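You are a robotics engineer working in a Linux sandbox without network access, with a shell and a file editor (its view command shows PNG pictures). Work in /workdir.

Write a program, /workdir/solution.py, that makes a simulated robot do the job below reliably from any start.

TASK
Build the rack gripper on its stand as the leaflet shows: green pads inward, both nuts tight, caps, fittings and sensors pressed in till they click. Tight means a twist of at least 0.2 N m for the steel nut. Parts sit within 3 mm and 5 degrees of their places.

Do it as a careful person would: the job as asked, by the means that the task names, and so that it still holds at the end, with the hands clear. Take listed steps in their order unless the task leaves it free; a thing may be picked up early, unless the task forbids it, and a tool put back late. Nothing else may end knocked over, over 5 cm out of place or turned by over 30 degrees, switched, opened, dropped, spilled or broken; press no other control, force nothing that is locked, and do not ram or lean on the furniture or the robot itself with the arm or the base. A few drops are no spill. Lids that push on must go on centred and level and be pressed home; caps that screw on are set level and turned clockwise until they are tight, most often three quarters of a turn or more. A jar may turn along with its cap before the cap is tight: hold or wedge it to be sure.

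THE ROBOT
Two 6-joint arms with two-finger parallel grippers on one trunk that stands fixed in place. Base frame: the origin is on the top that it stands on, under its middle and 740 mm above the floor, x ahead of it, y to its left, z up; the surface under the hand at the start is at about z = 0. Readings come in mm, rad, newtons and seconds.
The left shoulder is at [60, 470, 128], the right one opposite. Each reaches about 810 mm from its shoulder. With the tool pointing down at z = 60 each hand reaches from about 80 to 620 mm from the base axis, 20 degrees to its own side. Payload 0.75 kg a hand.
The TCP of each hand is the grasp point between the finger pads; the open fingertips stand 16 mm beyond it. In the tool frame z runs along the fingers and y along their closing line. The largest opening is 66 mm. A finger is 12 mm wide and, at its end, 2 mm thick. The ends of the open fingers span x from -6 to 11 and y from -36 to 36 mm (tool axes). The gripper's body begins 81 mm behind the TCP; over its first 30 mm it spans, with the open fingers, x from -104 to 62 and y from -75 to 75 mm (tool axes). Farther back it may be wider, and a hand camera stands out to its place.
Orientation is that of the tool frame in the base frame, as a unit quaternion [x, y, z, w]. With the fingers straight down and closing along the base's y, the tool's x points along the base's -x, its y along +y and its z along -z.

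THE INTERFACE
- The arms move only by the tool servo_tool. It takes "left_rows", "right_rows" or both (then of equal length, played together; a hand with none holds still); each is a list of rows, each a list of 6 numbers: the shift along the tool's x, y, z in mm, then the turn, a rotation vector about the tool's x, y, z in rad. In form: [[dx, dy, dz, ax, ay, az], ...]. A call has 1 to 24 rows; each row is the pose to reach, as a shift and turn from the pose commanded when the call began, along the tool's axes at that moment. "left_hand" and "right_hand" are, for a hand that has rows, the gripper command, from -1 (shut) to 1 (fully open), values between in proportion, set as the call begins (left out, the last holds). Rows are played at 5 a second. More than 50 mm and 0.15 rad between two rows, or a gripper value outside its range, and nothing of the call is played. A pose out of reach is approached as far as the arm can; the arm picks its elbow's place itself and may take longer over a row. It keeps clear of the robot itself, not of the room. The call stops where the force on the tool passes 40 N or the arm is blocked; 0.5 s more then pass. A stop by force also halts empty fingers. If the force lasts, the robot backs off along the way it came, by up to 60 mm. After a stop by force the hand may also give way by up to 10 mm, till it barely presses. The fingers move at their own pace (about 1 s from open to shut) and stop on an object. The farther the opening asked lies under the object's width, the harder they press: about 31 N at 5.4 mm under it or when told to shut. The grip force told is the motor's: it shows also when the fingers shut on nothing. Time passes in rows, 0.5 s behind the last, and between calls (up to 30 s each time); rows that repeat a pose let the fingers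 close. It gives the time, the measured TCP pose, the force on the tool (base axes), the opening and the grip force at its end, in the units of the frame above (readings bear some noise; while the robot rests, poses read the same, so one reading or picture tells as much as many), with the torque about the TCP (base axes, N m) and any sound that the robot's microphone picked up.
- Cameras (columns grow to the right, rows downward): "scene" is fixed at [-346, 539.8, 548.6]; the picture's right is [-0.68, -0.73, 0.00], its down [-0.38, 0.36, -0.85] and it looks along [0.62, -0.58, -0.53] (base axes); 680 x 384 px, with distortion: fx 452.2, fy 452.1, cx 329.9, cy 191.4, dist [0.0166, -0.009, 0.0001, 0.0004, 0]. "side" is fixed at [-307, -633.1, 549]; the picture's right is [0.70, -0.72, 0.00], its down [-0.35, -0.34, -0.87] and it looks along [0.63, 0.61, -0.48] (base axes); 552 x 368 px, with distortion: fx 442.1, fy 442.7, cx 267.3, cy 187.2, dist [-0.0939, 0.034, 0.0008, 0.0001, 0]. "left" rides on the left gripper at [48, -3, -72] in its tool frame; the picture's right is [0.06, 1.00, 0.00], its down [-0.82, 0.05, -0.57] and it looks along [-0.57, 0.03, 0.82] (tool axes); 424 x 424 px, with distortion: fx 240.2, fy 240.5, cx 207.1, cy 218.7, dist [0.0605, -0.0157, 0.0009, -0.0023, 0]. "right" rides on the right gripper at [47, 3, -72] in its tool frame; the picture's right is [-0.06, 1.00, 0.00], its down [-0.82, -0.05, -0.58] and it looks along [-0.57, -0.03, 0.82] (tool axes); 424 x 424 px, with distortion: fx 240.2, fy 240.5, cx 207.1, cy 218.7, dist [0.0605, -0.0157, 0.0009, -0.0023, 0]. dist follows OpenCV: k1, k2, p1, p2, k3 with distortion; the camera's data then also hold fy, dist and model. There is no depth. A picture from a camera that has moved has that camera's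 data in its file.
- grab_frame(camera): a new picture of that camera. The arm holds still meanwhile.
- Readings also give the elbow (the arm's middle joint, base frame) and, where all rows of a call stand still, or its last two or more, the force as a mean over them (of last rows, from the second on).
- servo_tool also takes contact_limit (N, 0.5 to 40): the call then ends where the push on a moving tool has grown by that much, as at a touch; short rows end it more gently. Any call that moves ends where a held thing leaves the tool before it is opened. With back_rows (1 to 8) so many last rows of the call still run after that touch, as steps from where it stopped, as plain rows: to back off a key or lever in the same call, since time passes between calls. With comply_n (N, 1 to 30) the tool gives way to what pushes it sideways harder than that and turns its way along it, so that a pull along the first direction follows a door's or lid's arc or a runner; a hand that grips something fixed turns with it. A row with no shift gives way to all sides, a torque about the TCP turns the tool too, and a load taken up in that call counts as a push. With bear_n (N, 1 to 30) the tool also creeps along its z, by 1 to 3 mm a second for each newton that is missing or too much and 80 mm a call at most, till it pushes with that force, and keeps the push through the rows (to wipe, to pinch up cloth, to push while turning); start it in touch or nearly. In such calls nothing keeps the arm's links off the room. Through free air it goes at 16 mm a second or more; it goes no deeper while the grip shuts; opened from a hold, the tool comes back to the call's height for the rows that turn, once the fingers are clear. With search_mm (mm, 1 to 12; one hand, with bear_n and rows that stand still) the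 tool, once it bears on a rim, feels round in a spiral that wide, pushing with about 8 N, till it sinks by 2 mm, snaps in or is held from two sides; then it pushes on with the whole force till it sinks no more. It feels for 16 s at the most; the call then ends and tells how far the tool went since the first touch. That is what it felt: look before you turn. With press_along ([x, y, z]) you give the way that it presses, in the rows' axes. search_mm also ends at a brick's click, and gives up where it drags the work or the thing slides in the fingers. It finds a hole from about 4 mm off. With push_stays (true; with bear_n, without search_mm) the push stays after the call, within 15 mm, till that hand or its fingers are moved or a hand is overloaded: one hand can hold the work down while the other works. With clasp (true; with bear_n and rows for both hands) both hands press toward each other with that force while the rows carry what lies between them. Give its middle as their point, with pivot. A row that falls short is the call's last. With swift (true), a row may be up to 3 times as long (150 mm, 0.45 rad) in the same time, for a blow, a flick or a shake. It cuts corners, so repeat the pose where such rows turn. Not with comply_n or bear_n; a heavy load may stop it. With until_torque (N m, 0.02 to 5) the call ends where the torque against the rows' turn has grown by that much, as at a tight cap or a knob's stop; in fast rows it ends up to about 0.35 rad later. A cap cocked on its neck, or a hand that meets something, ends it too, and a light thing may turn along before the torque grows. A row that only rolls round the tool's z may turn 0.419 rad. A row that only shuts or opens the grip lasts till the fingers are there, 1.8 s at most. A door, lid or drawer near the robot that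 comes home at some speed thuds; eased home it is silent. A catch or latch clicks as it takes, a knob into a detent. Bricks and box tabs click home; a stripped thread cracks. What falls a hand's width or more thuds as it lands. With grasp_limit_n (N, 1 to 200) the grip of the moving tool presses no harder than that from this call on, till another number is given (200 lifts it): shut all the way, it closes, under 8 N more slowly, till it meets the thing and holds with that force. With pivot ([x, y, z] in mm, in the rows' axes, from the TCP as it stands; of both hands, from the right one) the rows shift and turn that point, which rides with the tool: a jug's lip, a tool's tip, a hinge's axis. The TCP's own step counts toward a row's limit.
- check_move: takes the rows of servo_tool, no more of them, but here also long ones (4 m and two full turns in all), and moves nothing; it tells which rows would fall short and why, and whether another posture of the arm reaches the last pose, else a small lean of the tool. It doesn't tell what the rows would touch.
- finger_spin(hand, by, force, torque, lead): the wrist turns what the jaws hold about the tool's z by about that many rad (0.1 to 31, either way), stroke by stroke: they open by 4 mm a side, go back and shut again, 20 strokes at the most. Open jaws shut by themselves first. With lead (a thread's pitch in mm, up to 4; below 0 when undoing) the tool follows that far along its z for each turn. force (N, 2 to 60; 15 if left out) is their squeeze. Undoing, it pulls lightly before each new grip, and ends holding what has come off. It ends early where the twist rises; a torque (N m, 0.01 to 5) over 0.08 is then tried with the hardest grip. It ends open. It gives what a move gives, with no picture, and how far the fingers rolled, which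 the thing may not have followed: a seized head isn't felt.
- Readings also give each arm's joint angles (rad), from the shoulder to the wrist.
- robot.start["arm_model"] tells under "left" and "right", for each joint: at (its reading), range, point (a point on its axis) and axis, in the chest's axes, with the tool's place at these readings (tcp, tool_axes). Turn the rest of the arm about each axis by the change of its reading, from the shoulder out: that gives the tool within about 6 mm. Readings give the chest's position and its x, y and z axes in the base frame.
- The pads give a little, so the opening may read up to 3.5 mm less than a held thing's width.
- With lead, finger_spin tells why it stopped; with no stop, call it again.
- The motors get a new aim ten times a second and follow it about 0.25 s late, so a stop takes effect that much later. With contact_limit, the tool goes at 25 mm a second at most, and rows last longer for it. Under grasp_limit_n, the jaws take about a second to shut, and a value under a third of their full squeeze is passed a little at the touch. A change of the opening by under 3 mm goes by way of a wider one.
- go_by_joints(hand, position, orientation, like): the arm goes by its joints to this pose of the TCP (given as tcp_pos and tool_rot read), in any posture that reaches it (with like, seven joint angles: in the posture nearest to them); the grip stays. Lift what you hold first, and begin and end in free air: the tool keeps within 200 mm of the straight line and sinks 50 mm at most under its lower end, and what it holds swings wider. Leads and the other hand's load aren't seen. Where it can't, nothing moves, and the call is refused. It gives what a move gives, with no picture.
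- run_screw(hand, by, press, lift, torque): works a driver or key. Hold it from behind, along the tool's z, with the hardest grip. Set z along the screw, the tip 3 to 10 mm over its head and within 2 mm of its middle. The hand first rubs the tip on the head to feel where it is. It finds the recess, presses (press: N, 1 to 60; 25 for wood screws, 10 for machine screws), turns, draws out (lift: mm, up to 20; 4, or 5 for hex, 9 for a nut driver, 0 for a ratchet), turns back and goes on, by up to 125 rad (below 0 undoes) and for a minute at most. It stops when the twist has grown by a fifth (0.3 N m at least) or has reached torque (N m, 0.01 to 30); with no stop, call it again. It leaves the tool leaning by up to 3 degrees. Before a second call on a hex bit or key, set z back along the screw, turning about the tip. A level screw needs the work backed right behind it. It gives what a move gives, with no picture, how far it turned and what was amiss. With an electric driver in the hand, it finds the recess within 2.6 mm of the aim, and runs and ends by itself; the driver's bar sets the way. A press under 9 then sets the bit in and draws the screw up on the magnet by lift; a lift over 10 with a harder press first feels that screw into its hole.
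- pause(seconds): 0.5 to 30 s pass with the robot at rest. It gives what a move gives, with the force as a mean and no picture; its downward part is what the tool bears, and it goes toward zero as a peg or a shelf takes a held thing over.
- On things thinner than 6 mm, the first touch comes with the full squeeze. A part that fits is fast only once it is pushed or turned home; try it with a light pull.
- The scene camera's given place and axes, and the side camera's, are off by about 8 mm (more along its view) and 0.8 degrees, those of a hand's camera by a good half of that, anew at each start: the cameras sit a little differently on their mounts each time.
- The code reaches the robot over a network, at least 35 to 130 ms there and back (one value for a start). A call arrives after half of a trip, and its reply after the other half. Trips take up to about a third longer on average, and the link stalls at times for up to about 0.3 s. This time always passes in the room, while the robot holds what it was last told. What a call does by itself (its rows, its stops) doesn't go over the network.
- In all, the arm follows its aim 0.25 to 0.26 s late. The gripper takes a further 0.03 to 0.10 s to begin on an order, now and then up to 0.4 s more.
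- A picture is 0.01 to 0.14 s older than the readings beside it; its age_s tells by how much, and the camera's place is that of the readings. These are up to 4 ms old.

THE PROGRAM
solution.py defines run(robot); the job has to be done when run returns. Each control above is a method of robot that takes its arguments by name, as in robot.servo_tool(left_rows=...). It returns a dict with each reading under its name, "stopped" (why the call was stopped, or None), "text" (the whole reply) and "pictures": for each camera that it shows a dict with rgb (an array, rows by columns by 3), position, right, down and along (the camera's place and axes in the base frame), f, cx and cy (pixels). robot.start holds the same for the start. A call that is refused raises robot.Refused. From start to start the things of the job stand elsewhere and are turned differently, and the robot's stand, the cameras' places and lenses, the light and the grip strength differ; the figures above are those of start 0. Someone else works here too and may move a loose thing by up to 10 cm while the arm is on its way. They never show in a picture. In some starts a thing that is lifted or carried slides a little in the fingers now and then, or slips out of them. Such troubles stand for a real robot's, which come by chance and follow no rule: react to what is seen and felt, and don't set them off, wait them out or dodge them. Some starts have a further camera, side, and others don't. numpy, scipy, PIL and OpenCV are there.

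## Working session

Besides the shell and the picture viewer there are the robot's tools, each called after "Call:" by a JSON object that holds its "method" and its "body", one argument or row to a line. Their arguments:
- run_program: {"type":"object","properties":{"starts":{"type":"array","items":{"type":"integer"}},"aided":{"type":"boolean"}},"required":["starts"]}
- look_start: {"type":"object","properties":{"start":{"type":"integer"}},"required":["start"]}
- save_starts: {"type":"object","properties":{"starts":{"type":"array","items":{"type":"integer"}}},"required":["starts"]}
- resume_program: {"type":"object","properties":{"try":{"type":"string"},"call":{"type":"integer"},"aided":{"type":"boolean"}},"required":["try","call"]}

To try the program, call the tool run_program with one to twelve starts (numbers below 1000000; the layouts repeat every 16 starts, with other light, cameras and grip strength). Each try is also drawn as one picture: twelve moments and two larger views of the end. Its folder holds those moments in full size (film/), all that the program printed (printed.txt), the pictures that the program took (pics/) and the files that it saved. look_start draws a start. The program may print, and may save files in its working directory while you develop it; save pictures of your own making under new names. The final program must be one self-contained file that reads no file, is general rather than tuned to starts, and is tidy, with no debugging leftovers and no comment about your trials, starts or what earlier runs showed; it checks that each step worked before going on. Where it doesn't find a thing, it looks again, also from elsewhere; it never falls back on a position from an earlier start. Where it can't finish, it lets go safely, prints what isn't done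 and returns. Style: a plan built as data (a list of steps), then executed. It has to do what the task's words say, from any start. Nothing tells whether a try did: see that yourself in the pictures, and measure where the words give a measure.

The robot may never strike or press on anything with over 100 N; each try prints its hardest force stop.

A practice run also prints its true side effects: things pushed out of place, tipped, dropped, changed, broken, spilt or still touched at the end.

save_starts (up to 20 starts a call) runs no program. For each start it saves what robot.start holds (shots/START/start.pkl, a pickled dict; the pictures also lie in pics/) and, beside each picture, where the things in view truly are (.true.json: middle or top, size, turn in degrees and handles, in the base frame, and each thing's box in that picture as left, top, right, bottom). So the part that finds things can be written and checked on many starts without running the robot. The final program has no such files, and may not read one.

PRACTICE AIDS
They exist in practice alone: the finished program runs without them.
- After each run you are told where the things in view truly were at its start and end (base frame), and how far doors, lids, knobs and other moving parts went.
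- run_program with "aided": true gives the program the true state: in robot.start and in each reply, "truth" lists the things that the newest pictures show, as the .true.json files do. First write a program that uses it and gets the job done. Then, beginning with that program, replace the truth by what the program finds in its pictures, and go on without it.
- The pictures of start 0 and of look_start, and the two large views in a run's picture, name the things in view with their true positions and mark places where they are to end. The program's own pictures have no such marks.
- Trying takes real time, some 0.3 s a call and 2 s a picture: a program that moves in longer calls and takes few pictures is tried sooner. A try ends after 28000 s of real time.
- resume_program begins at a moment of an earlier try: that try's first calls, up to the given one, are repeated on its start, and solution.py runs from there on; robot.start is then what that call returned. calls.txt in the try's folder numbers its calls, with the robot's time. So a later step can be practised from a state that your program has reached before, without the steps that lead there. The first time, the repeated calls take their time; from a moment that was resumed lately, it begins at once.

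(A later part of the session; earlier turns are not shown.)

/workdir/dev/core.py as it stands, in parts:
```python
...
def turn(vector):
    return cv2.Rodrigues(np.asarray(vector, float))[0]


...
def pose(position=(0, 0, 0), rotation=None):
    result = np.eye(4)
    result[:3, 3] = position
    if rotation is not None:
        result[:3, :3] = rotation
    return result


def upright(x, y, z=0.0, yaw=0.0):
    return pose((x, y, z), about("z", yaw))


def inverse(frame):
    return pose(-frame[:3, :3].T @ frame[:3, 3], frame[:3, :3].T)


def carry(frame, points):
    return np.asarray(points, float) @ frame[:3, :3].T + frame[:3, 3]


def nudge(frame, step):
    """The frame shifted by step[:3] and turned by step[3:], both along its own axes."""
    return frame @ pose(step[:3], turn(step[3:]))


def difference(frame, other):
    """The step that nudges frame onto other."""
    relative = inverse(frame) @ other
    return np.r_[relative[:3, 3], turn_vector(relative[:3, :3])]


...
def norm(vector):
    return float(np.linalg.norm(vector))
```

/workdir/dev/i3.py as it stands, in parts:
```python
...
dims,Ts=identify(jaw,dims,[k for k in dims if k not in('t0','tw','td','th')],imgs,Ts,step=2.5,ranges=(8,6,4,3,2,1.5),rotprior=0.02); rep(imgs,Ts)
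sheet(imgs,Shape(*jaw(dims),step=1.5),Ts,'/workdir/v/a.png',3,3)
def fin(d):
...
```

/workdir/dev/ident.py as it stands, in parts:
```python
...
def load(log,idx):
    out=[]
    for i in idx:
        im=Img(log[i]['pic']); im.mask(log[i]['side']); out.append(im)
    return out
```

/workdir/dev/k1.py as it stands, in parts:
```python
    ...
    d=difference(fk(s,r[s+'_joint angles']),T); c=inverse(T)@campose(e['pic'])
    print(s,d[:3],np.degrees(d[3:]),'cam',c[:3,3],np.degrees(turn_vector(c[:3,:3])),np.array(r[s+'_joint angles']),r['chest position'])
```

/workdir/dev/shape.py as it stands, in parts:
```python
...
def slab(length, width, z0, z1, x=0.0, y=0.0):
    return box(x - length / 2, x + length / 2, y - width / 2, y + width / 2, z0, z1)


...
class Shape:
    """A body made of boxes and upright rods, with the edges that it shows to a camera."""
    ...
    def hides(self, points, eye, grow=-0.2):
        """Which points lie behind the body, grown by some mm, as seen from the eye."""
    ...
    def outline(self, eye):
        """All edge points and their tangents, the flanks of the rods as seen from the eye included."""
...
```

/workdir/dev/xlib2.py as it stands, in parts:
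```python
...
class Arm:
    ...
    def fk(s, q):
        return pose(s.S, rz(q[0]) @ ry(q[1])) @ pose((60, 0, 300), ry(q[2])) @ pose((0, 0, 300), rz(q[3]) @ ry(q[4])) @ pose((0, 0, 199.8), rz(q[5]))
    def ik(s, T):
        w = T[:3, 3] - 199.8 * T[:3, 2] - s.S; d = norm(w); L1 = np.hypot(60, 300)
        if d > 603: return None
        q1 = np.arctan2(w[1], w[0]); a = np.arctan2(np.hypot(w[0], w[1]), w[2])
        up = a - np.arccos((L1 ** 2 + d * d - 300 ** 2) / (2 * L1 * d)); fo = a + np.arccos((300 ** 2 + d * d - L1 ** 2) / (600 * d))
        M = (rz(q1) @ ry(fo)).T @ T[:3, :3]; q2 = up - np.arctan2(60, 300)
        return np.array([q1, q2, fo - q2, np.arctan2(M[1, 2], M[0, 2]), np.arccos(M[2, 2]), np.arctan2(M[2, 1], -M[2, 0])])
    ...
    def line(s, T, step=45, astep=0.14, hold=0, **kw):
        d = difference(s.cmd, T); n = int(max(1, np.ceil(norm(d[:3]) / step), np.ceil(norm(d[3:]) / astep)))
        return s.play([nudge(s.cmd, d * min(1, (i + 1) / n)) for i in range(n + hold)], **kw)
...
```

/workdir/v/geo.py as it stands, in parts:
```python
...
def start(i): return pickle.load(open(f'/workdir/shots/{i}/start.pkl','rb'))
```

```bash
cd /workdir; cat > dev/k2.py <<'E'
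exec(open('/workdir/dev/core.py').read()); exec(open('/workdir/dev/xlib2.py').read())
for st in (0,32):
    log=pickle.load(open(f'/workdir/runs/006_start{st}/log.pkl','rb'))
    print('start',st)
    for j in range(6):
        es=[e for e in log if e['tag']==f'step{j}']; q0=es[-1]['qc']
        print(j,'cmd',np.round([1000*(e['qc'][j]-q0[j]) for e in es]).astype(int))
        print('  got',np.round([1000*(e['q'][j]-q0[j]) for e in es]).astype(int), 'others', np.round(1000*(es[0]['q']-es[0]['qc'])),np.round(1000*(es[-1]['q']-es[-1]['qc'])))
    for e in log:
        if e['tag']=='pause': print(e['T'][:3,3],e['F'])
    for side in('left','right'):
        es=[e for e in log if e['tag']=='cal' and e['side']==side]
        D=np.array([e['q']-e['qc'] for e in es])*1000; S=np.sign(np.diff([e['qc'] for e in es],axis=0))
        print(side,'lag',np.median(-D[1:]*S,axis=0),'bias',[round(float(np.median(D[1:,j][S[:,j]>0])+np.median(D[1:,j][S[:,j]<0]))/2,1) for j in range(6)],'sd',np.std(-D[1:]*S,axis=0))
print([ (round(a['rep']['time']-b['rep']['time'],2)) for a,b in zip(es[1:],es)])
es=[e for e in log if e['tag']=='step1']; print([ (round(a['rep']['time']-b['rep']['time'],2)) for a,b in zip(es[1:],es)])
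E
python3 dev/k2.py
```

```text
start 0
0 cmd [ 3  6  9 12 15 18 15 12  9  6  3  0 -3 -6 -9  0]
  got [-2  2  5 11 14 14 14 14 14 12  7  2  0 -5 -5 -2] others [-5. -7.  2.  2.  9. -1.] [-2. -2. -5.  2.  4.  6.]
1 cmd [  4   8  12  16  20  24  20  16  12   8   4   0  -4  -8 -12   0]
  got [-2  2  4  4 11 16 16 16 16 16 16 16 16 16 14 14] others [-2. -6. -5.  3.  2. -1.] [-2. 14. -5.  3.  2.  0.]
2 cmd [  5  10  15  20  25  30  25  20  15  10   5   0  -5 -10 -15   0]
  got [-5 -5  9 11 13 25 25 22 22 16  9  8  1 -6 -6 -6] others [ -2.  14. -10.   3.   2.   0.] [-2. 12. -6.  3.  4.  0.]
3 cmd [  8  16  24  32  40  48  40  32  24  16   8   0  -8 -16 -24   0]
  got [  9  14  19  30  37  42  44  37  30  21  12   5  -2  -9 -17  -2] others [-2. 12. -6.  1.  4.  0.] [-2.  9. -3. -2.  2.  0.]
4 cmd [  8  16  24  32  40  48  40  32  24  16   8   0  -8 -16 -24   0]
  got [  2  13  22  25  41  48  44  43  32  30  18  13  -3  -8 -12   2] others [-2.  9. -3.  3. -6.  0.] [-2.  9. -5. -0.  2.  0.]
5 cmd [  8  16  24  32  40  48  40  32  24  16   8   0  -8 -16 -24   0]
  got [  7  13  21  28  35  41  41  37  34  20  16   2  -1  -5 -22  -3] others [-2.  9. -5. -0.  1. -1.] [ 0.  7.  1. -0.  1. -3.]
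[309.7  60.7 127.2] [ 2.  -3.8 -0.6]
[309.7  60.9 127.3] [ 1.1 -1.9 -0.8]
[309.7  60.9 127.4] [ 0.9 -3.3  0.1]
[309.6  60.7 127.4] [ 0.3 -1.8 -0.7]
left lag [ 3.74 14.08  8.57  2.94  5.51  4.54] bias [-1.0, -2.3, 2.9, 2.1, 3.1, -1.1] sd [9.69 9.21 7.44 7.09 5.19 9.55]
right lag [ 0.59 16.52 10.96  1.74  5.83  3.72] bias [2.9, 0.4, 5.3, -3.6, 0.1, 1.9] sd [6.09 8.76 7.79 5.82 4.7  6.91]
start 32
0 cmd [ 3  6  9 12 15 18 15 12  9  6  3  0 -3 -6 -9  0]
  got [ 2  4  4  7 11 12 14 14 12  7  4  2  0 -7 -7 -3] others [-1. -9.  9. -2.  1.  2.] [-3. -3. -3.  2.  2.  0.]
1 cmd [  4   8  12  16  20  24  20  16  12   8   4   0  -4  -8 -12   0]
  got [-3  0  2  5  7 14 16 16 16 16 16 16 16 16 14 14] others [-2. -7. -3.  2.  2.  0.] [-2. 14. -5. -0.  6.  0.]
2 cmd [  5  10  15  20  25  30  25  20  15  10   5   0  -5 -10 -15   0]
  got [ 2  4  9 16 23 25 27 25 18 16 11  6  2 -3 -8 -8] others [-2. 14. -3.  0. -3.  0.] [-2. 11. -8.  2.  2.  0.]
3 cmd [  8  16  24  32  40  48  40  32  24  16   8   0  -8 -16 -24   0]
  got [  5  19  23  28  42  44  44  33  33  24  14   5  -3 -14 -14   0] others [-2. 11. -6. -3.  2.  0.] [-2.  7.  1. -0. -1. -3.]
4 cmd [  8  16  24  32  40  48  40  32  24  16   8   0  -8 -16 -24   0]
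  got [  2  18  20  27  34  43  43  39  25  23   9   6  -5  -8 -19  -3] others [-2.  7.  1.  3. -6. -3.] [-2.  5.  1.  2. -3. -3.]
5 cmd [  8  16  24  32  40  48  40  32  24  16   8   0  -8 -16 -24   0]
  got [  6  13  20  28  34  44  41  35  32  20  16   4  -5 -12 -15  -5] others [-2.  5.  1.  2. -1. -2.] [-2.  4.  2.  2. -1. -5.]
[309.4  60.6 127.7] [-0.6  0.8 -0.9]
[309.5  60.5 127.8] [-0.2  0.3 -2. ]
[309.6  60.3 127.9] [ 1.   0.  -0.7]
[309.7  60.3 128. ] [-0.8 -0.2  0.1]
left lag [ 3.03 13.27  9.42  1.65  3.96  3.91] bias [-1.4, -1.3, 4.0, 3.1, 0.9, -0.5] sd [ 9.62  7.89  5.27  8.8   3.59 10.48]
right lag [ 0.36 13.57  7.93  0.    2.6   3.56] bias [2.1, 3.9, 2.1, -4.9, -0.1, -0.8] sd [5.32 9.37 5.15 6.45 3.74 5.78]
[1.4, 2.0, 2.1, 1.6, 1.8, 2.0, 1.6, 1.6, 1.5, 1.8, 1.6, 2.7, 1.3, 1.7, 1.8, 2.0, 2.2, 2.1, 2.0, 1.4, 1.4, 1.8, 1.6, 2.0, 1.9, 1.4, 1.6, 1.4, 1.6, 2.0, 1.8, 2.4, 1.6]
[0.9, 0.9, 0.9, 1.0, 0.8, 1.1, 0.8, 1.1, 1.0, 1.0, 0.8, 0.9, 0.8, 0.9, 0.9]
```

```bash
cd /workdir; cat > dev/view.py <<'E'


# ---------------------------------------------------------------- pictures

def spread(shift, degrees):
    """The information matrix of a pose known within these shifts (mm) and turns (degrees) along its own axes."""
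    return np.diag(1 / np.r_[np.broadcast_to(shift, 3), np.radians(np.broadcast_to(degrees, 3))] ** 2)


class Match:
    """Where a body lies in a camera's frame, how exactly the picture tells that, and how well its edges agree."""

    def __init__(self, frame, information, score, count):
        self.frame, self.information, self.score, self.count = frame, information, score, count


class View:
    """An undistorted picture at twice its resolution, in which bodies are matched by their edges."""

    BINS = 12

    def __init__(self, picture):
        height, width = picture["rgb"].shape[:2]
        self.focus = np.array([picture["f"], picture.get("fy", picture["f"])], float)
        self.centre = np.array([picture["cx"], picture["cy"]], float)
        lens = np.array([[self.focus[0], 0, self.centre[0]], [0, self.focus[1], self.centre[1]], [0, 0, 1]])
        u, v = cv2.initUndistortRectifyMap(lens, np.array(picture.get("dist", np.zeros(5)), float), None,
                                           np.diag([2, 2, 1.0]) @ lens, (2 * width, 2 * height), cv2.CV_32FC1)
        fine = cv2.remap(picture["rgb"].astype(np.float32), u, v, cv2.INTER_CUBIC, borderMode=cv2.BORDER_REPLICATE)
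        self.inside = ((u > 1) & (v > 1) & (u < width - 2) & (v < height - 2))[::2, ::2]
        self.free = self.inside.copy()
        fine = cv2.GaussianBlur(fine, (0, 0), 1.1)
        self.rgb = np.ascontiguousarray(fine[::2, ::2])
        du, dv = cv2.Sobel(fine, -1, 1, 0, scale=0.25), cv2.Sobel(fine, -1, 0, 1, scale=0.25)
        total = np.ones((1, 3), np.float32)
        self.tensor = cv2.merge([cv2.transform(a * b, total) for a, b in ((du, du), (du, dv), (dv, dv))])
        self.noise = float(np.sqrt(np.median(self.tensor[::7, ::7, 0] + self.tensor[::7, ::7, 2]))) + 0.3
        self._responses = None

    def pixels(self, points):
        return points[..., :2] / np.maximum(points[..., 2:], 1) * self.focus + self.centre

    def rays(self, pixels):
        flat = (np.asarray(pixels, float) - self.centre) / self.focus
        return np.concatenate([flat, np.ones(flat.shape[:-1] + (1,))], -1)

    def shows(self, pixels):
        u, v = np.round(pixels).astype(int).T
        height, width = self.free.shape
        return (u >= 0) & (v >= 0) & (u < width) & (v < height) & self.free[v.clip(0, height - 1), u.clip(0, width - 1)]

    def strength(self, tensor, normals):
        """How clearly the picture has an edge across these normals, from 0 to 1, and its slope."""
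        across = np.maximum(tensor[..., 0] * normals[..., 0] ** 2 + tensor[..., 2] * normals[..., 1] ** 2
                            + 2 * tensor[..., 1] * normals[..., 0] * normals[..., 1], 0)
        aligned = across / (tensor[..., 0] + tensor[..., 2] + 1e-3)
        return across / (across + (2.5 * self.noise + 1) ** 2) * aligned ** 4, np.sqrt(across)

    def edges(self, shape, frame, screens=()):
        """The edge points of a body that the camera sees, with their pixels and normals."""
        eye = inverse(frame)[:3, 3]
        points, tangents = shape.outline(eye)
        seen = carry(frame, points)
        pixels = self.pixels(seen)
        along = self.pixels(seen + 0.1 * tangents @ frame[:3, :3].T) - pixels
        length = np.linalg.norm(along, axis=1)
        keep = np.flatnonzero(self.shows(pixels) & (seen[:, 2] > 20) & (length * seen[:, 2] > 0.03 * self.focus[0]))
        keep = keep[~shape.hides(points[keep], eye)]
        for screen, place, grow in screens:
            back = inverse(place)
            keep = keep[~screen.hides(carry(back, seen[keep]), back[:3, 3], grow)]
        return points[keep], pixels[keep], along[keep, ::-1] * [-1, 1] / length[keep, None]

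    def candidates(self, pixels, normals, reach, count):
        """The offsets and strengths of the clearest edges along each normal."""
        steps = np.arange(-reach - 0.5, reach + 0.51, 0.5)
        lines = pixels[:, None] + steps[:, None] * normals[:, None]
        at = (2 * lines).astype(np.float32)
        strength, slope = self.strength(cv2.remap(self.tensor, at[..., 0], at[..., 1], cv2.INTER_LINEAR), normals[:, None])
        before, here, after = slope[:, :-2], slope[:, 1:-1], slope[:, 2:]
        peak = (here >= before) & (here > after) & self.shows(lines[:, 1:-1].reshape(-1, 2)).reshape(here.shape)
        offsets = steps[1:-1] + 0.25 * (before - after) / np.minimum(before - 2 * here + after, -1e-6) * peak
        strength = strength[:, 1:-1] * peak
        best = np.argsort(-strength, axis=1)[:, :count]
        return np.take_along_axis(offsets, best, 1), np.take_along_axis(strength, best, 1)

    def slopes(self, frame, points, normals):
        """How far each edge point moves along its normal for each of the six nudges of the frame."""
        seen = carry(frame, points)
        pull = normals * self.focus / seen[:, 2:]
        pull = np.c_[pull, -(pull * seen[:, :2]).sum(1) / seen[:, 2]] @ frame[:3, :3]
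        return np.c_[pull, np.cross(points, pull)]

    def responses(self):
        if self._responses is None:
            tensor = cv2.GaussianBlur(self.tensor, (0, 0), 1.0)[::2, ::2]
            angles = np.pi * np.arange(self.BINS) / self.BINS
            self._responses = np.array([
                cv2.GaussianBlur(self.strength(tensor, np.array([np.cos(a), np.sin(a)], np.float32))[0] * self.free, (0, 0), 1.0)
                for a in angles], np.float32)
        return self._responses

    def slide(self, shape, frame, reach, screens=()):
        """Slides a body's outline over the picture; gives the best score and the frame that has it."""
        _, pixels, normals = self.edges(shape, frame, screens)
        if len(pixels) < 12:
            return 0.0, frame
        pick = np.linspace(0, len(pixels) - 1, min(len(pixels), 160)).astype(int)
        bins = np.round(np.arctan2(normals[pick, 1], normals[pick, 0]) * self.BINS / np.pi).astype(int) % self.BINS
        responses = self.responses()
        height, width = responses.shape[1:]
        total = np.zeros((2 * reach + 1, 2 * reach + 1), np.float32)
        for k, (u, v) in zip(bins, np.round(pixels[pick]).astype(int)):
            u0, v0, u1, v1 = max(u - reach, 0), max(v - reach, 0), min(u + reach + 1, width), min(v + reach + 1, height)
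            total[v0 - v + reach:v1 - v + reach, u0 - u + reach:u1 - u + reach] += responses[k, v0:v1, u0:u1]
        v, u = np.unravel_index(total.argmax(), total.shape)
        old, new = self.rays([pixels.mean(0), pixels.mean(0) + (u - reach, v - reach)])
        return float(total[v, u]) / len(pick), pose(rotation=turn(np.cross(old / norm(old), new / norm(new)))) @ frame

    def match(self, shape, guess, prior, screens=(), start=None, reaches=(8, 3, 2), tries=48):
        """Fits a body to the picture near a guess of its frame, of which prior is the information matrix."""
        frame = guess if start is None else start
        random = np.random.default_rng(0)
        for round_, reach in enumerate(reaches):
            points, pixels, normals = self.edges(shape, frame, screens)
            if len(points) < 12:
                return Match(guess, np.zeros((6, 6)), 0.0, 0)
            offsets, strengths = self.candidates(pixels, normals, reach, 5 if reach > 3 else 2)
            slopes = self.slopes(frame, points, normals)
            share = 1 / np.sqrt(1 + (len(points) / 60) ** 2)
            back = difference(frame, guess)
            steps = np.zeros((1, 6))
            if round_ == 0 and tries > 1:
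                within = np.linalg.inv(prior + slopes.T @ slopes / len(points) / (0.45 * reach) ** 2)
                steps = np.r_[steps, random.standard_normal((tries - 1, 6)) @ np.linalg.cholesky(within).T]
            squares = (slopes[:, :, None] * slopes[:, None]).reshape(-1, 36)
            for blur in np.geomspace(max(0.3 * reach, 0.5), 0.5, 7 if round_ == 0 else 4):
                misses = offsets - (steps @ slopes.T)[..., None]
                near = strengths * np.exp(-0.5 * (misses / blur) ** 2)
                weights = near / (near.sum(2, keepdims=True) + 0.2) * share / blur ** 2
                information = (weights.sum(2) @ squares).reshape(-1, 6, 6)
                steps = np.linalg.solve(information + prior, ((weights * offsets).sum(2) @ slopes + prior @ back)[..., None])[..., 0]
            scores = (strengths * np.exp(-0.5 * ((offsets - (steps @ slopes.T)[..., None]) / 0.7) ** 2)).max(2).mean(1)
            best = np.argmax(scores * len(points) * share - 0.25 * (((steps - back) @ prior) * (steps - back)).sum(1))
            frame = nudge(frame, steps[best])
        return Match(frame, information[best], float(scores[best]), len(points))
E
cat > dev/env.py <<'E'
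import os, pickle, time, json, glob, sys
os.environ.setdefault('OPENBLAS_NUM_THREADS','1')
for _f in ('core','shape','view'): exec(open(f'/workdir/dev/{_f}.py').read())
np.set_printoptions(precision=2,suppress=True,linewidth=170)
def campose(p):
    R=np.array([p['right'],p['down'],p['along']],float).T; u,s,vt=np.linalg.svd(R); return pose(p['position'],u@vt)
def roughmask(v,side,g=8):
    m=np.zeros(v.free.shape,np.uint8)
    a={'left':[[(128,165),(132,200),(30,424),(0,424),(0,200)],[(283,172),(279,206),(360,424),(424,424),(424,216)]],
       'right':[[(120,160),(125,192),(25,424),(0,424),(0,198)],[(290,152),(286,194),(375,424),(424,424),(424,200)]]}[side]
    for q in a: cv2.fillPoly(m,[np.array(q)],1)
    v.free&=cv2.dilate(m,np.ones((2*g+1,2*g+1),np.uint8))==0
def draw(v,items,sc=2,flip=True):
    a=cv2.resize(np.clip(v.rgb,0,255).astype(np.uint8)[:,:,::-1],None,fx=sc,fy=sc,interpolation=cv2.INTER_CUBIC)
    for k,it in enumerate(items):
        _,uv,n=v.edges(*it)
        for u in uv: cv2.circle(a,tuple(np.round((u+0.5)*sc-0.5).astype(int)),1 if sc>=2 else 0,[(0,255,0),(255,0,255),(0,255,255),(0,0,255),(255,255,0)][k%5],-1)
    return np.ascontiguousarray(a[::-1,::-1]) if flip else a
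def grid(ims,out,cols=3,labels=None):
    H=max(a.shape[0] for a in ims);W=max(a.shape[1] for a in ims); rows=(len(ims)+cols-1)//cols
    M=np.zeros((H*rows,W*cols,3),np.uint8)
    for i,a in enumerate(ims):
        a=np.ascontiguousarray(a)
        if labels is not None: cv2.putText(a,str(labels[i]),(3,14),0,0.5,(0,255,255),1)
        M[i//cols*H:i//cols*H+a.shape[0],i%cols*W:i%cols*W+a.shape[1]]=a
    cv2.imwrite(out,M)
E
cat > dev/c1.py <<'E'
exec(open('/workdir/dev/env.py').read())
STAND=Shape([slab(200,120,0,10),slab(80,46,10,30)]+[rod(6,30,75,k*28) for k in(-1,1)],step=4)
W=upright(316,37,0,90)
for st in (0,16,32):
    log=pickle.load(open(f'/workdir/runs/006_start{st}/log.pkl','rb')); out=[]; t0=time.time(); ims=[]
    for e in log:
        if e['pic'] is None or e['tag']=='grip': continue
        v=View(e['pic']); roughmask(v,e['side']); C=campose(e['pic']); G=inverse(C)@W
        hyp=[]
        for y in(-6,-3,0,3,6):
            for s in(.96,1,1.04):
                T=G@upright(0,0,0,y); T[:3,3]*=s; hyp.append(v.slide(STAND,T,30))
        hyp.sort(key=lambda a:-a[0])
        m=max((v.match(STAND,G,spread(20,6),start=h[1],reaches=(10,4,2,2)) for h in hyp[:3]),key=lambda m:m.score)
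        out.append(dict(e,pic=None,C=C,frame=m.frame,info=m.information,score=m.score,count=m.count))
        if len(out)%6==0: ims.append(draw(v,[(STAND,m.frame)],1))
    print(st,(time.time()-t0)/len(out),np.array([o['score'] for o in out]))
    pickle.dump(out,open(f'/workdir/v/cal{st}.pkl','wb')); grid(ims[:12],f'/workdir/v/a{st}.png',4)
E
python3 dev/c1.py
```

```text
0 0.21029086734937585 [0.72 0.74 0.71 0.71 0.75 0.82 0.64 0.7  0.67 0.67 0.72 0.69 0.72 0.67 0.64 0.69 0.69 0.68 0.66 0.67 0.65 0.64 0.72 0.69 0.7  0.63 0.7  0.73 0.72 0.72 0.66 0.73 0.73
 0.75 0.69 0.64 0.63 0.69 0.69 0.65 0.69 0.64 0.69 0.65 0.64 0.67 0.7  0.66 0.66 0.62 0.73 0.67 0.66 0.64 0.71 0.68 0.66 0.65 0.72 0.68 0.67 0.68 0.7  0.71 0.7  0.65
 0.66 0.65 0.79 0.76 0.77 0.78 0.79 0.78 0.77 0.76 0.78 0.8  0.77 0.79 0.79 0.83 0.79 0.78 0.8  0.79 0.79 0.77 0.78 0.78 0.8  0.78]
16 0.18534474010052887 [0.73 0.75 0.75 0.76 0.77 0.83 0.66 0.72 0.67 0.69 0.73 0.7  0.73 0.66 0.61 0.71 0.7  0.68 0.67 0.69 0.66 0.61 0.71 0.71 0.7  0.65 0.73 0.74 0.71 0.72 0.71 0.74 0.76
 0.76 0.68 0.64 0.64 0.68 0.69 0.66 0.71 0.65 0.72 0.66 0.64 0.66 0.7  0.68 0.67 0.64 0.73 0.68 0.66 0.67 0.72 0.69 0.69 0.67 0.74 0.68 0.68 0.7  0.72 0.72 0.71 0.65
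 0.67 0.65 0.73 0.74 0.75 0.78 0.78 0.78 0.78 0.77 0.82 0.81 0.82 0.74 0.74 0.74 0.74 0.77 0.81 0.82 0.81 0.73 0.74 0.75 0.74 0.76]
32 0.18885058942048447 [0.7  0.73 0.7  0.71 0.73 0.81 0.64 0.71 0.66 0.68 0.69 0.64 0.71 0.67 0.58 0.69 0.65 0.66 0.65 0.68 0.63 0.58 0.71 0.67 0.68 0.63 0.69 0.72 0.71 0.71 0.65 0.7  0.72
 0.74 0.68 0.64 0.62 0.66 0.68 0.63 0.68 0.65 0.68 0.66 0.63 0.61 0.67 0.64 0.65 0.62 0.73 0.65 0.65 0.63 0.67 0.65 0.65 0.6  0.69 0.67 0.68 0.67 0.69 0.69 0.69 0.63
 0.64 0.64 0.79 0.79 0.79 0.77 0.77 0.77 0.77 0.77 0.79 0.77 0.78 0.76 0.78 0.8  0.79 0.76 0.78 0.76 0.76 0.76 0.76 0.77 0.77 0.77]
```

View /workdir/v/a16.png

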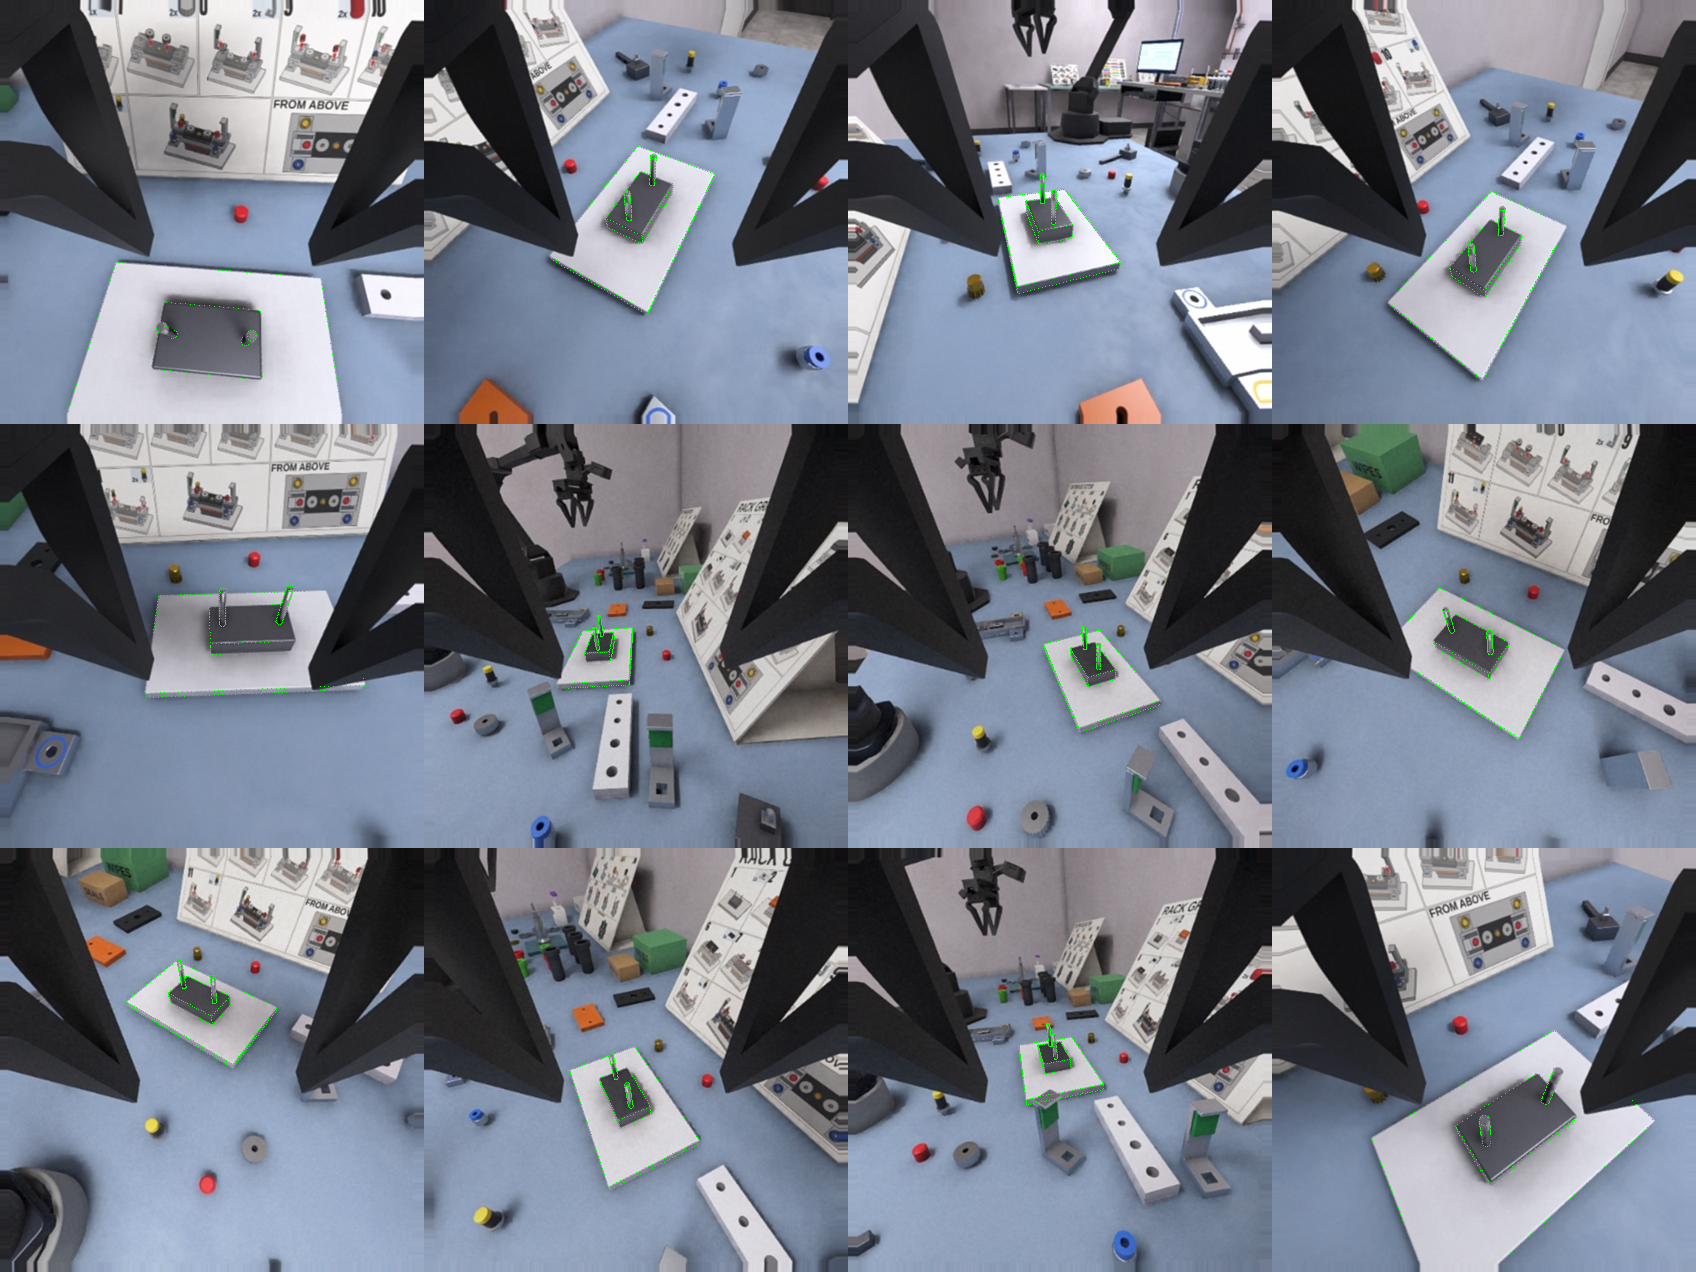

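```bash
cd /workdir; cat > dev/c2.py <<'E'
exec(open('/workdir/dev/env.py').read()); exec(open('/workdir/dev/xlib2.py').read())
from scipy.optimize import least_squares
class R: start=pickle.load(open('/workdir/shots/0/start.pkl','rb'))
A={s:Arm(R,s) for s in('left','right')}
MOUNT={s:inverse(A[s].T)@campose(R.start['pictures'][s]) for s in A}
def feats(name,e,q):
    if name=='off': return np.eye(6)
    if name=='grav':
        F=np.zeros((6,3)); F[1,0]=np.sin(q[1]+.2)+0.7*np.sin(q[1]+q[2]); F[2,1]=np.sin(q[1]+q[2]); F[4,2]=np.sin(q[1]+q[2]+q[4]); return F
    if name=='back': return np.diag(e['dir'])
    if name=='gain': return np.diag(q-[0,0.2,1.4,0,1.5,0])
    if name=='sin': return np.c_[np.diag(np.sin(q)),np.diag(np.cos(q))]
    if name=='sin2': return np.c_[np.diag(np.sin(2*q)),np.diag(np.cos(2*q))]
def solve(es,side,names,base=False,verbose=True):
    a=A[side]; qs=[a.ik(e['T']) for e in es]; Fs=[np.hstack([feats(n,e,q) for n in names]) for e,q in zip(es,qs)]; n=Fs[0].shape[1]
    Ls=[np.linalg.cholesky(np.linalg.inv(np.linalg.inv(e['info'])+np.diag([.1**2]*3+[.0005**2]*3))).T for e in es]
    def cam(x,i): return a.fk(qs[i]+Fs[i]@x[12:])@nudge(MOUNT[side],x[:6])
    def res(x,raw=False):
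        W=nudge(upright(316,37,0,90),x[6:12]); r=[]
        for i,e in enumerate(es):
            d=difference(e['frame'],inverse(cam(x,i))@W); r.append(d if raw else Ls[i]@d)
        if raw: return np.array(r)
        return np.r_[np.concatenate(r),x[:3]/4,x[3:6]/.01,x[6:12]/([30,30,10,.02,.02,.1] if base else [30,30,.01,1e-5,1e-5,.1]),x[12:]/.05]
    sol=least_squares(res,np.zeros(12+n),x_scale='jac',loss='soft_l1'); x=sol.x; r=res(x,True); rr=res(x)[:6*len(es)]
    print(side,names,base,'chi',np.sqrt((rr**2).mean()).round(2),'sd',r[:,:3].std(0),np.degrees(r[:,3:].std(0)))
    if verbose: print('    mount',x[:3],np.degrees(x[3:6]),'stand',x[6:9],np.degrees(x[9:12]),'\n    q',np.degrees(x[12:]))
    return x,r
if __name__=='__main__':
  for st in (0,16,32):
    D=pickle.load(open(f'/workdir/v/cal{st}.pkl','rb')); print('start',st)
    for side in A:
        es=[e for e in D if e['side']==side and e['tag']=='cal']
        for p,e in zip(es,es[1:]): e['dir']=np.tanh((e['qc']-p['qc'])/.02)
        es=es[1:]
        print('  meas sd',np.median([np.sqrt(np.diag(np.linalg.inv(e['info']))) for e in es],axis=0)*[1,1,1,57,57,57])
        solve(es,side,['off']); solve(es,side,['off'],True); solve(es,side,['off','grav'],verbose=False); solve(es,side,['off','grav','back'],True); solve(es,side,['off','grav','back','sin'],True,False)
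E
python3 dev/c2.py
```

```text
start 0
  meas sd [0.35 0.44 0.67 0.31 0.27 0.22]
left ['off'] False chi 1.05 sd [0.64 0.49 0.5 ] [0.14 0.09 0.08]
    mount [ 0.49 -2.8  -1.89] [0.2  0.56 0.19] stand [3.14 3.34 0.  ] [-0.   -0.    0.02] 
    q [ 0.1  -0.35  0.68  0.02 -0.07 -2.53]
left ['off'] True chi 0.87 sd [0.57 0.45 0.51] [0.14 0.1  0.08]
    mount [ 0.4  -1.96 -2.92] [0.13 0.6  0.2 ] stand [3.13 3.16 2.94] [-0.12 -0.02  0.08] 
    q [ 0.07 -0.44  0.55  0.03  0.08 -2.56]
left ['off', 'grav'] False chi 0.96 sd [0.59 0.48 0.47] [0.17 0.1  0.07]
left ['off', 'grav', 'back'] True chi 0.83 sd [0.56 0.43 0.51] [0.15 0.1  0.08]
    mount [ 0.35 -2.58 -2.49] [0.08 0.6  0.2 ] stand [2.6  2.87 2.79] [-0.17  0.03  0.09] 
    q [ 0.07 -0.33  0.47  0.03  0.12 -2.57 -0.07 -0.06  0.05  0.01  0.    0.01  0.01 -0.    0.03]
left ['off', 'grav', 'back', 'sin'] True chi 0.75 sd [0.51 0.43 0.45] [0.14 0.1  0.08]
  meas sd [0.61 0.28 0.68 0.31 0.27 0.18]
right ['off'] False chi 1.2 sd [0.99 0.57 0.85] [0.15 0.12 0.09]
    mount [1.1  1.35 5.24] [-0.21 -0.53 -0.36] stand [8.58 5.59 0.  ] [0.   0.   0.31] 
    q [-0.9  -0.1   0.3   4.02  0.13 -0.18]
right ['off'] True chi 1.04 sd [0.94 0.55 0.64] [0.16 0.14 0.08]
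    mount [0.84 2.63 4.92] [-0.02 -0.47 -0.32] stand [ 8.22  5.93 -2.71] [0.56 0.39 0.29] 
    q [-0.91  0.3   0.21  4.04  0.12 -0.14]
right ['off', 'grav'] False chi 1.11 sd [0.97 0.51 0.86] [0.14 0.14 0.09]
right ['off', 'grav', 'back'] True chi 0.85 sd [0.87 0.43 0.63] [0.16 0.15 0.08]
    mount [0.72 2.07 5.68] [-0.08 -0.46 -0.32] stand [ 9.26  5.41 -2.6 ] [0.48 0.26 0.35] 
    q [-0.92  0.45 -1.    4.05  0.11 -0.21 -0.13  1.09  0.09  0.01  0.04  0.02  0.02 -0.02  0.01]
right ['off', 'grav', 'back', 'sin'] True chi 0.71 sd [0.81 0.36 0.6 ] [0.16 0.13 0.08]
start 16
  meas sd [0.35 0.41 0.63 0.3  0.27 0.21]
left ['off'] False chi 1.07 sd [0.78 0.4  0.44] [0.15 0.12 0.08]
    mount [ 6.62  2.05 -2.46] [-0.25  0.46  0.09] stand [3.46 3.5  0.  ] [-0.   -0.   -0.04] 
    q [ 0.11 -0.4   0.72  0.01 -0.09 -2.48]
left ['off'] True chi 0.95 sd [0.71 0.35 0.47] [0.16 0.11 0.08]
    mount [ 6.41  2.86 -3.3 ] [-0.3   0.53  0.11] stand [3.33 3.21 2.7 ] [-0.12 -0.02  0.  ] 
    q [ 0.09 -0.49  0.59  0.02  0.04 -2.5 ]
left ['off', 'grav'] False chi 0.94 sd [0.67 0.35 0.37] [0.16 0.14 0.08]
left ['off', 'grav', 'back'] True chi 0.86 sd [0.66 0.3  0.41] [0.15 0.12 0.08]
    mount [ 6.36  2.09 -2.46] [-0.38  0.5   0.1 ] stand [2.19 2.57 1.89] [-0.18  0.05  0.03] 
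    q [ 0.08 -0.24  0.73  0.03  0.03 -2.55 -0.13 -0.32  0.17  0.   -0.    0.01  0.02  0.01  0.  ]
left ['off', 'grav', 'back', 'sin'] True chi 0.79 sd [0.54 0.32 0.38] [0.15 0.12 0.08]
  meas sd [0.61 0.3  0.71 0.32 0.27 0.19]
right ['off'] False chi 1.06 sd [1.05 0.41 0.88] [0.13 0.12 0.11]
    mount [ 0.43 -2.29 -0.53] [-0.31 -0.01 -0.02] stand [8.61 5.65 0.  ] [ 0.   -0.    0.24] 
    q [-0.89 -0.14  0.33  4.03  0.1   0.01]
right ['off'] True chi 0.88 sd [0.99 0.39 0.68] [0.16 0.16 0.11]
    mount [ 0.15 -1.12 -0.6 ] [-0.08  0.05  0.03] stand [ 8.2   5.96 -3.79] [0.59 0.42 0.25] 
    q [-0.9   0.32  0.27  4.03  0.05  0.02]
right ['off', 'grav'] False chi 1.06 sd [1.05 0.4  0.88] [0.14 0.12 0.11]
right ['off', 'grav', 'back'] True chi 0.82 sd [0.94 0.38 0.67] [0.16 0.16 0.11]
    mount [ 0.17 -0.77 -0.77] [-0.08  0.04  0.03] stand [ 8.44  5.84 -3.32] [0.58 0.41 0.26] 
    q [-0.9   0.37  0.08  4.04  0.06  0.01 -0.04  0.16 -0.07 -0.01  0.02  0.02  0.01 -0.   -0.02]
right ['off', 'grav', 'back', 'sin'] True chi 0.73 sd [0.88 0.35 0.61] [0.15 0.15 0.11]
start 32
  meas sd [0.42 0.44 0.68 0.32 0.27 0.22]
left ['off'] False chi 1.31 sd [0.76 0.61 0.52] [0.2  0.13 0.12]
    mount [-0.94 -4.96 -1.36] [ 0.36 -0.15 -0.19] stand [3.56 3.38 0.  ] [-0.   -0.   -0.04] 
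    q [ 0.1  -0.35  0.72  0.04 -0.09 -2.59]
left ['off'] True chi 1.21 sd [0.69 0.57 0.53] [0.19 0.14 0.1 ]
    mount [-1.15 -4.37 -2.23] [ 0.29 -0.1  -0.15] stand [3.49 3.21 2.5 ] [-0.16 -0.02 -0.  ] 
    q [ 0.08 -0.44  0.61  0.04  0.03 -2.63]
left ['off', 'grav'] False chi 1.26 sd [0.71 0.61 0.5 ] [0.21 0.13 0.1 ]
left ['off', 'grav', 'back'] True chi 1.06 sd [0.65 0.53 0.49] [0.18 0.13 0.1 ]
    mount [-1.18 -4.27 -2.05] [ 0.39 -0.12 -0.16] stand [3.57 3.29 1.15] [-0.08 -0.12  0.01] 
    q [ 0.08 -0.4   1.17  0.06  0.01 -2.65  0.07 -0.57  0.    0.    0.01  0.03  0.    0.02  0.  ]
left ['off', 'grav', 'back', 'sin'] True chi 0.94 sd [0.63 0.52 0.53] [0.17 0.13 0.1 ]
  meas sd [0.6  0.29 0.69 0.32 0.28 0.19]
right ['off'] False chi 1.21 sd [0.88 0.57 0.78] [0.19 0.14 0.11]
    mount [0.22 1.61 1.81] [-0.62 -0.35 -0.26] stand [8.47 5.41 0.  ] [0.   0.   0.35] 
    q [-0.89 -0.02  0.18  4.02  0.22 -0.4 ]
right ['off'] True chi 1.04 sd [0.81 0.55 0.59] [0.19 0.15 0.11]
    mount [0.1  3.25 1.42] [-0.36 -0.32 -0.23] stand [ 7.99  5.76 -3.22] [0.55 0.52 0.33] 
    q [-0.89  0.46  0.05  4.03  0.23 -0.36]
right ['off', 'grav'] False chi 1.15 sd [0.86 0.54 0.79] [0.18 0.15 0.11]
right ['off', 'grav', 'back'] True chi 0.95 sd [0.77 0.5  0.59] [0.18 0.16 0.11]
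    mount [0.08 3.32 1.66] [-0.33 -0.32 -0.24] stand [ 8.21  5.68 -3.52] [0.56 0.53 0.37] 
    q [-0.91  0.46  0.32  4.04  0.22 -0.41  0.03 -0.3   0.05  0.01  0.    0.02  0.02 -0.01  0.01]
right ['off', 'grav', 'back', 'sin'] True chi 0.86 sd [0.78 0.51 0.61] [0.19 0.14 0.1 ]
```

```bash
cd /workdir; cat > dev/f1.py <<'E'
exec(open('/workdir/dev/env.py').read())
log=pickle.load(open(f'/workdir/runs/006_start16/log.pkl','rb'))
es=[e for e in log if e['side']=='left' and e['tag']=='grip']; es=[[e for e in log if e['tag']=='pic5'][-1]]+es
print([e['rep']['left_grip_width'] for e in es])
ims=[]
for e in (es[0],es[2],es[3],es[4]):
    v=View(e['pic']); a=np.clip(255*(np.clip(v.rgb,0,255)/255)**0.55,0,255).astype(np.uint8)[140:,:,::-1]
    a=cv2.resize(a,None,fx=2,fy=2,interpolation=cv2.INTER_CUBIC)
    for u in range(0,424,50): cv2.line(a,(2*u,0),(2*u,6),(0,255,255)); cv2.putText(a,str(u),(2*u,18),0,0.4,(0,255,255))
    for w in range(150,424,50): cv2.line(a,(0,2*(w-140)),(6,2*(w-140)),(0,255,255)); cv2.putText(a,str(w),(8,2*(w-140)),0,0.4,(0,255,255))
    ims.append(a)
grid(ims,'/workdir/v/a.png',2)
E
python3 dev/f1.py
```

```text
[66.0, 50.0, 33.0, 17.0, 0.0]
```

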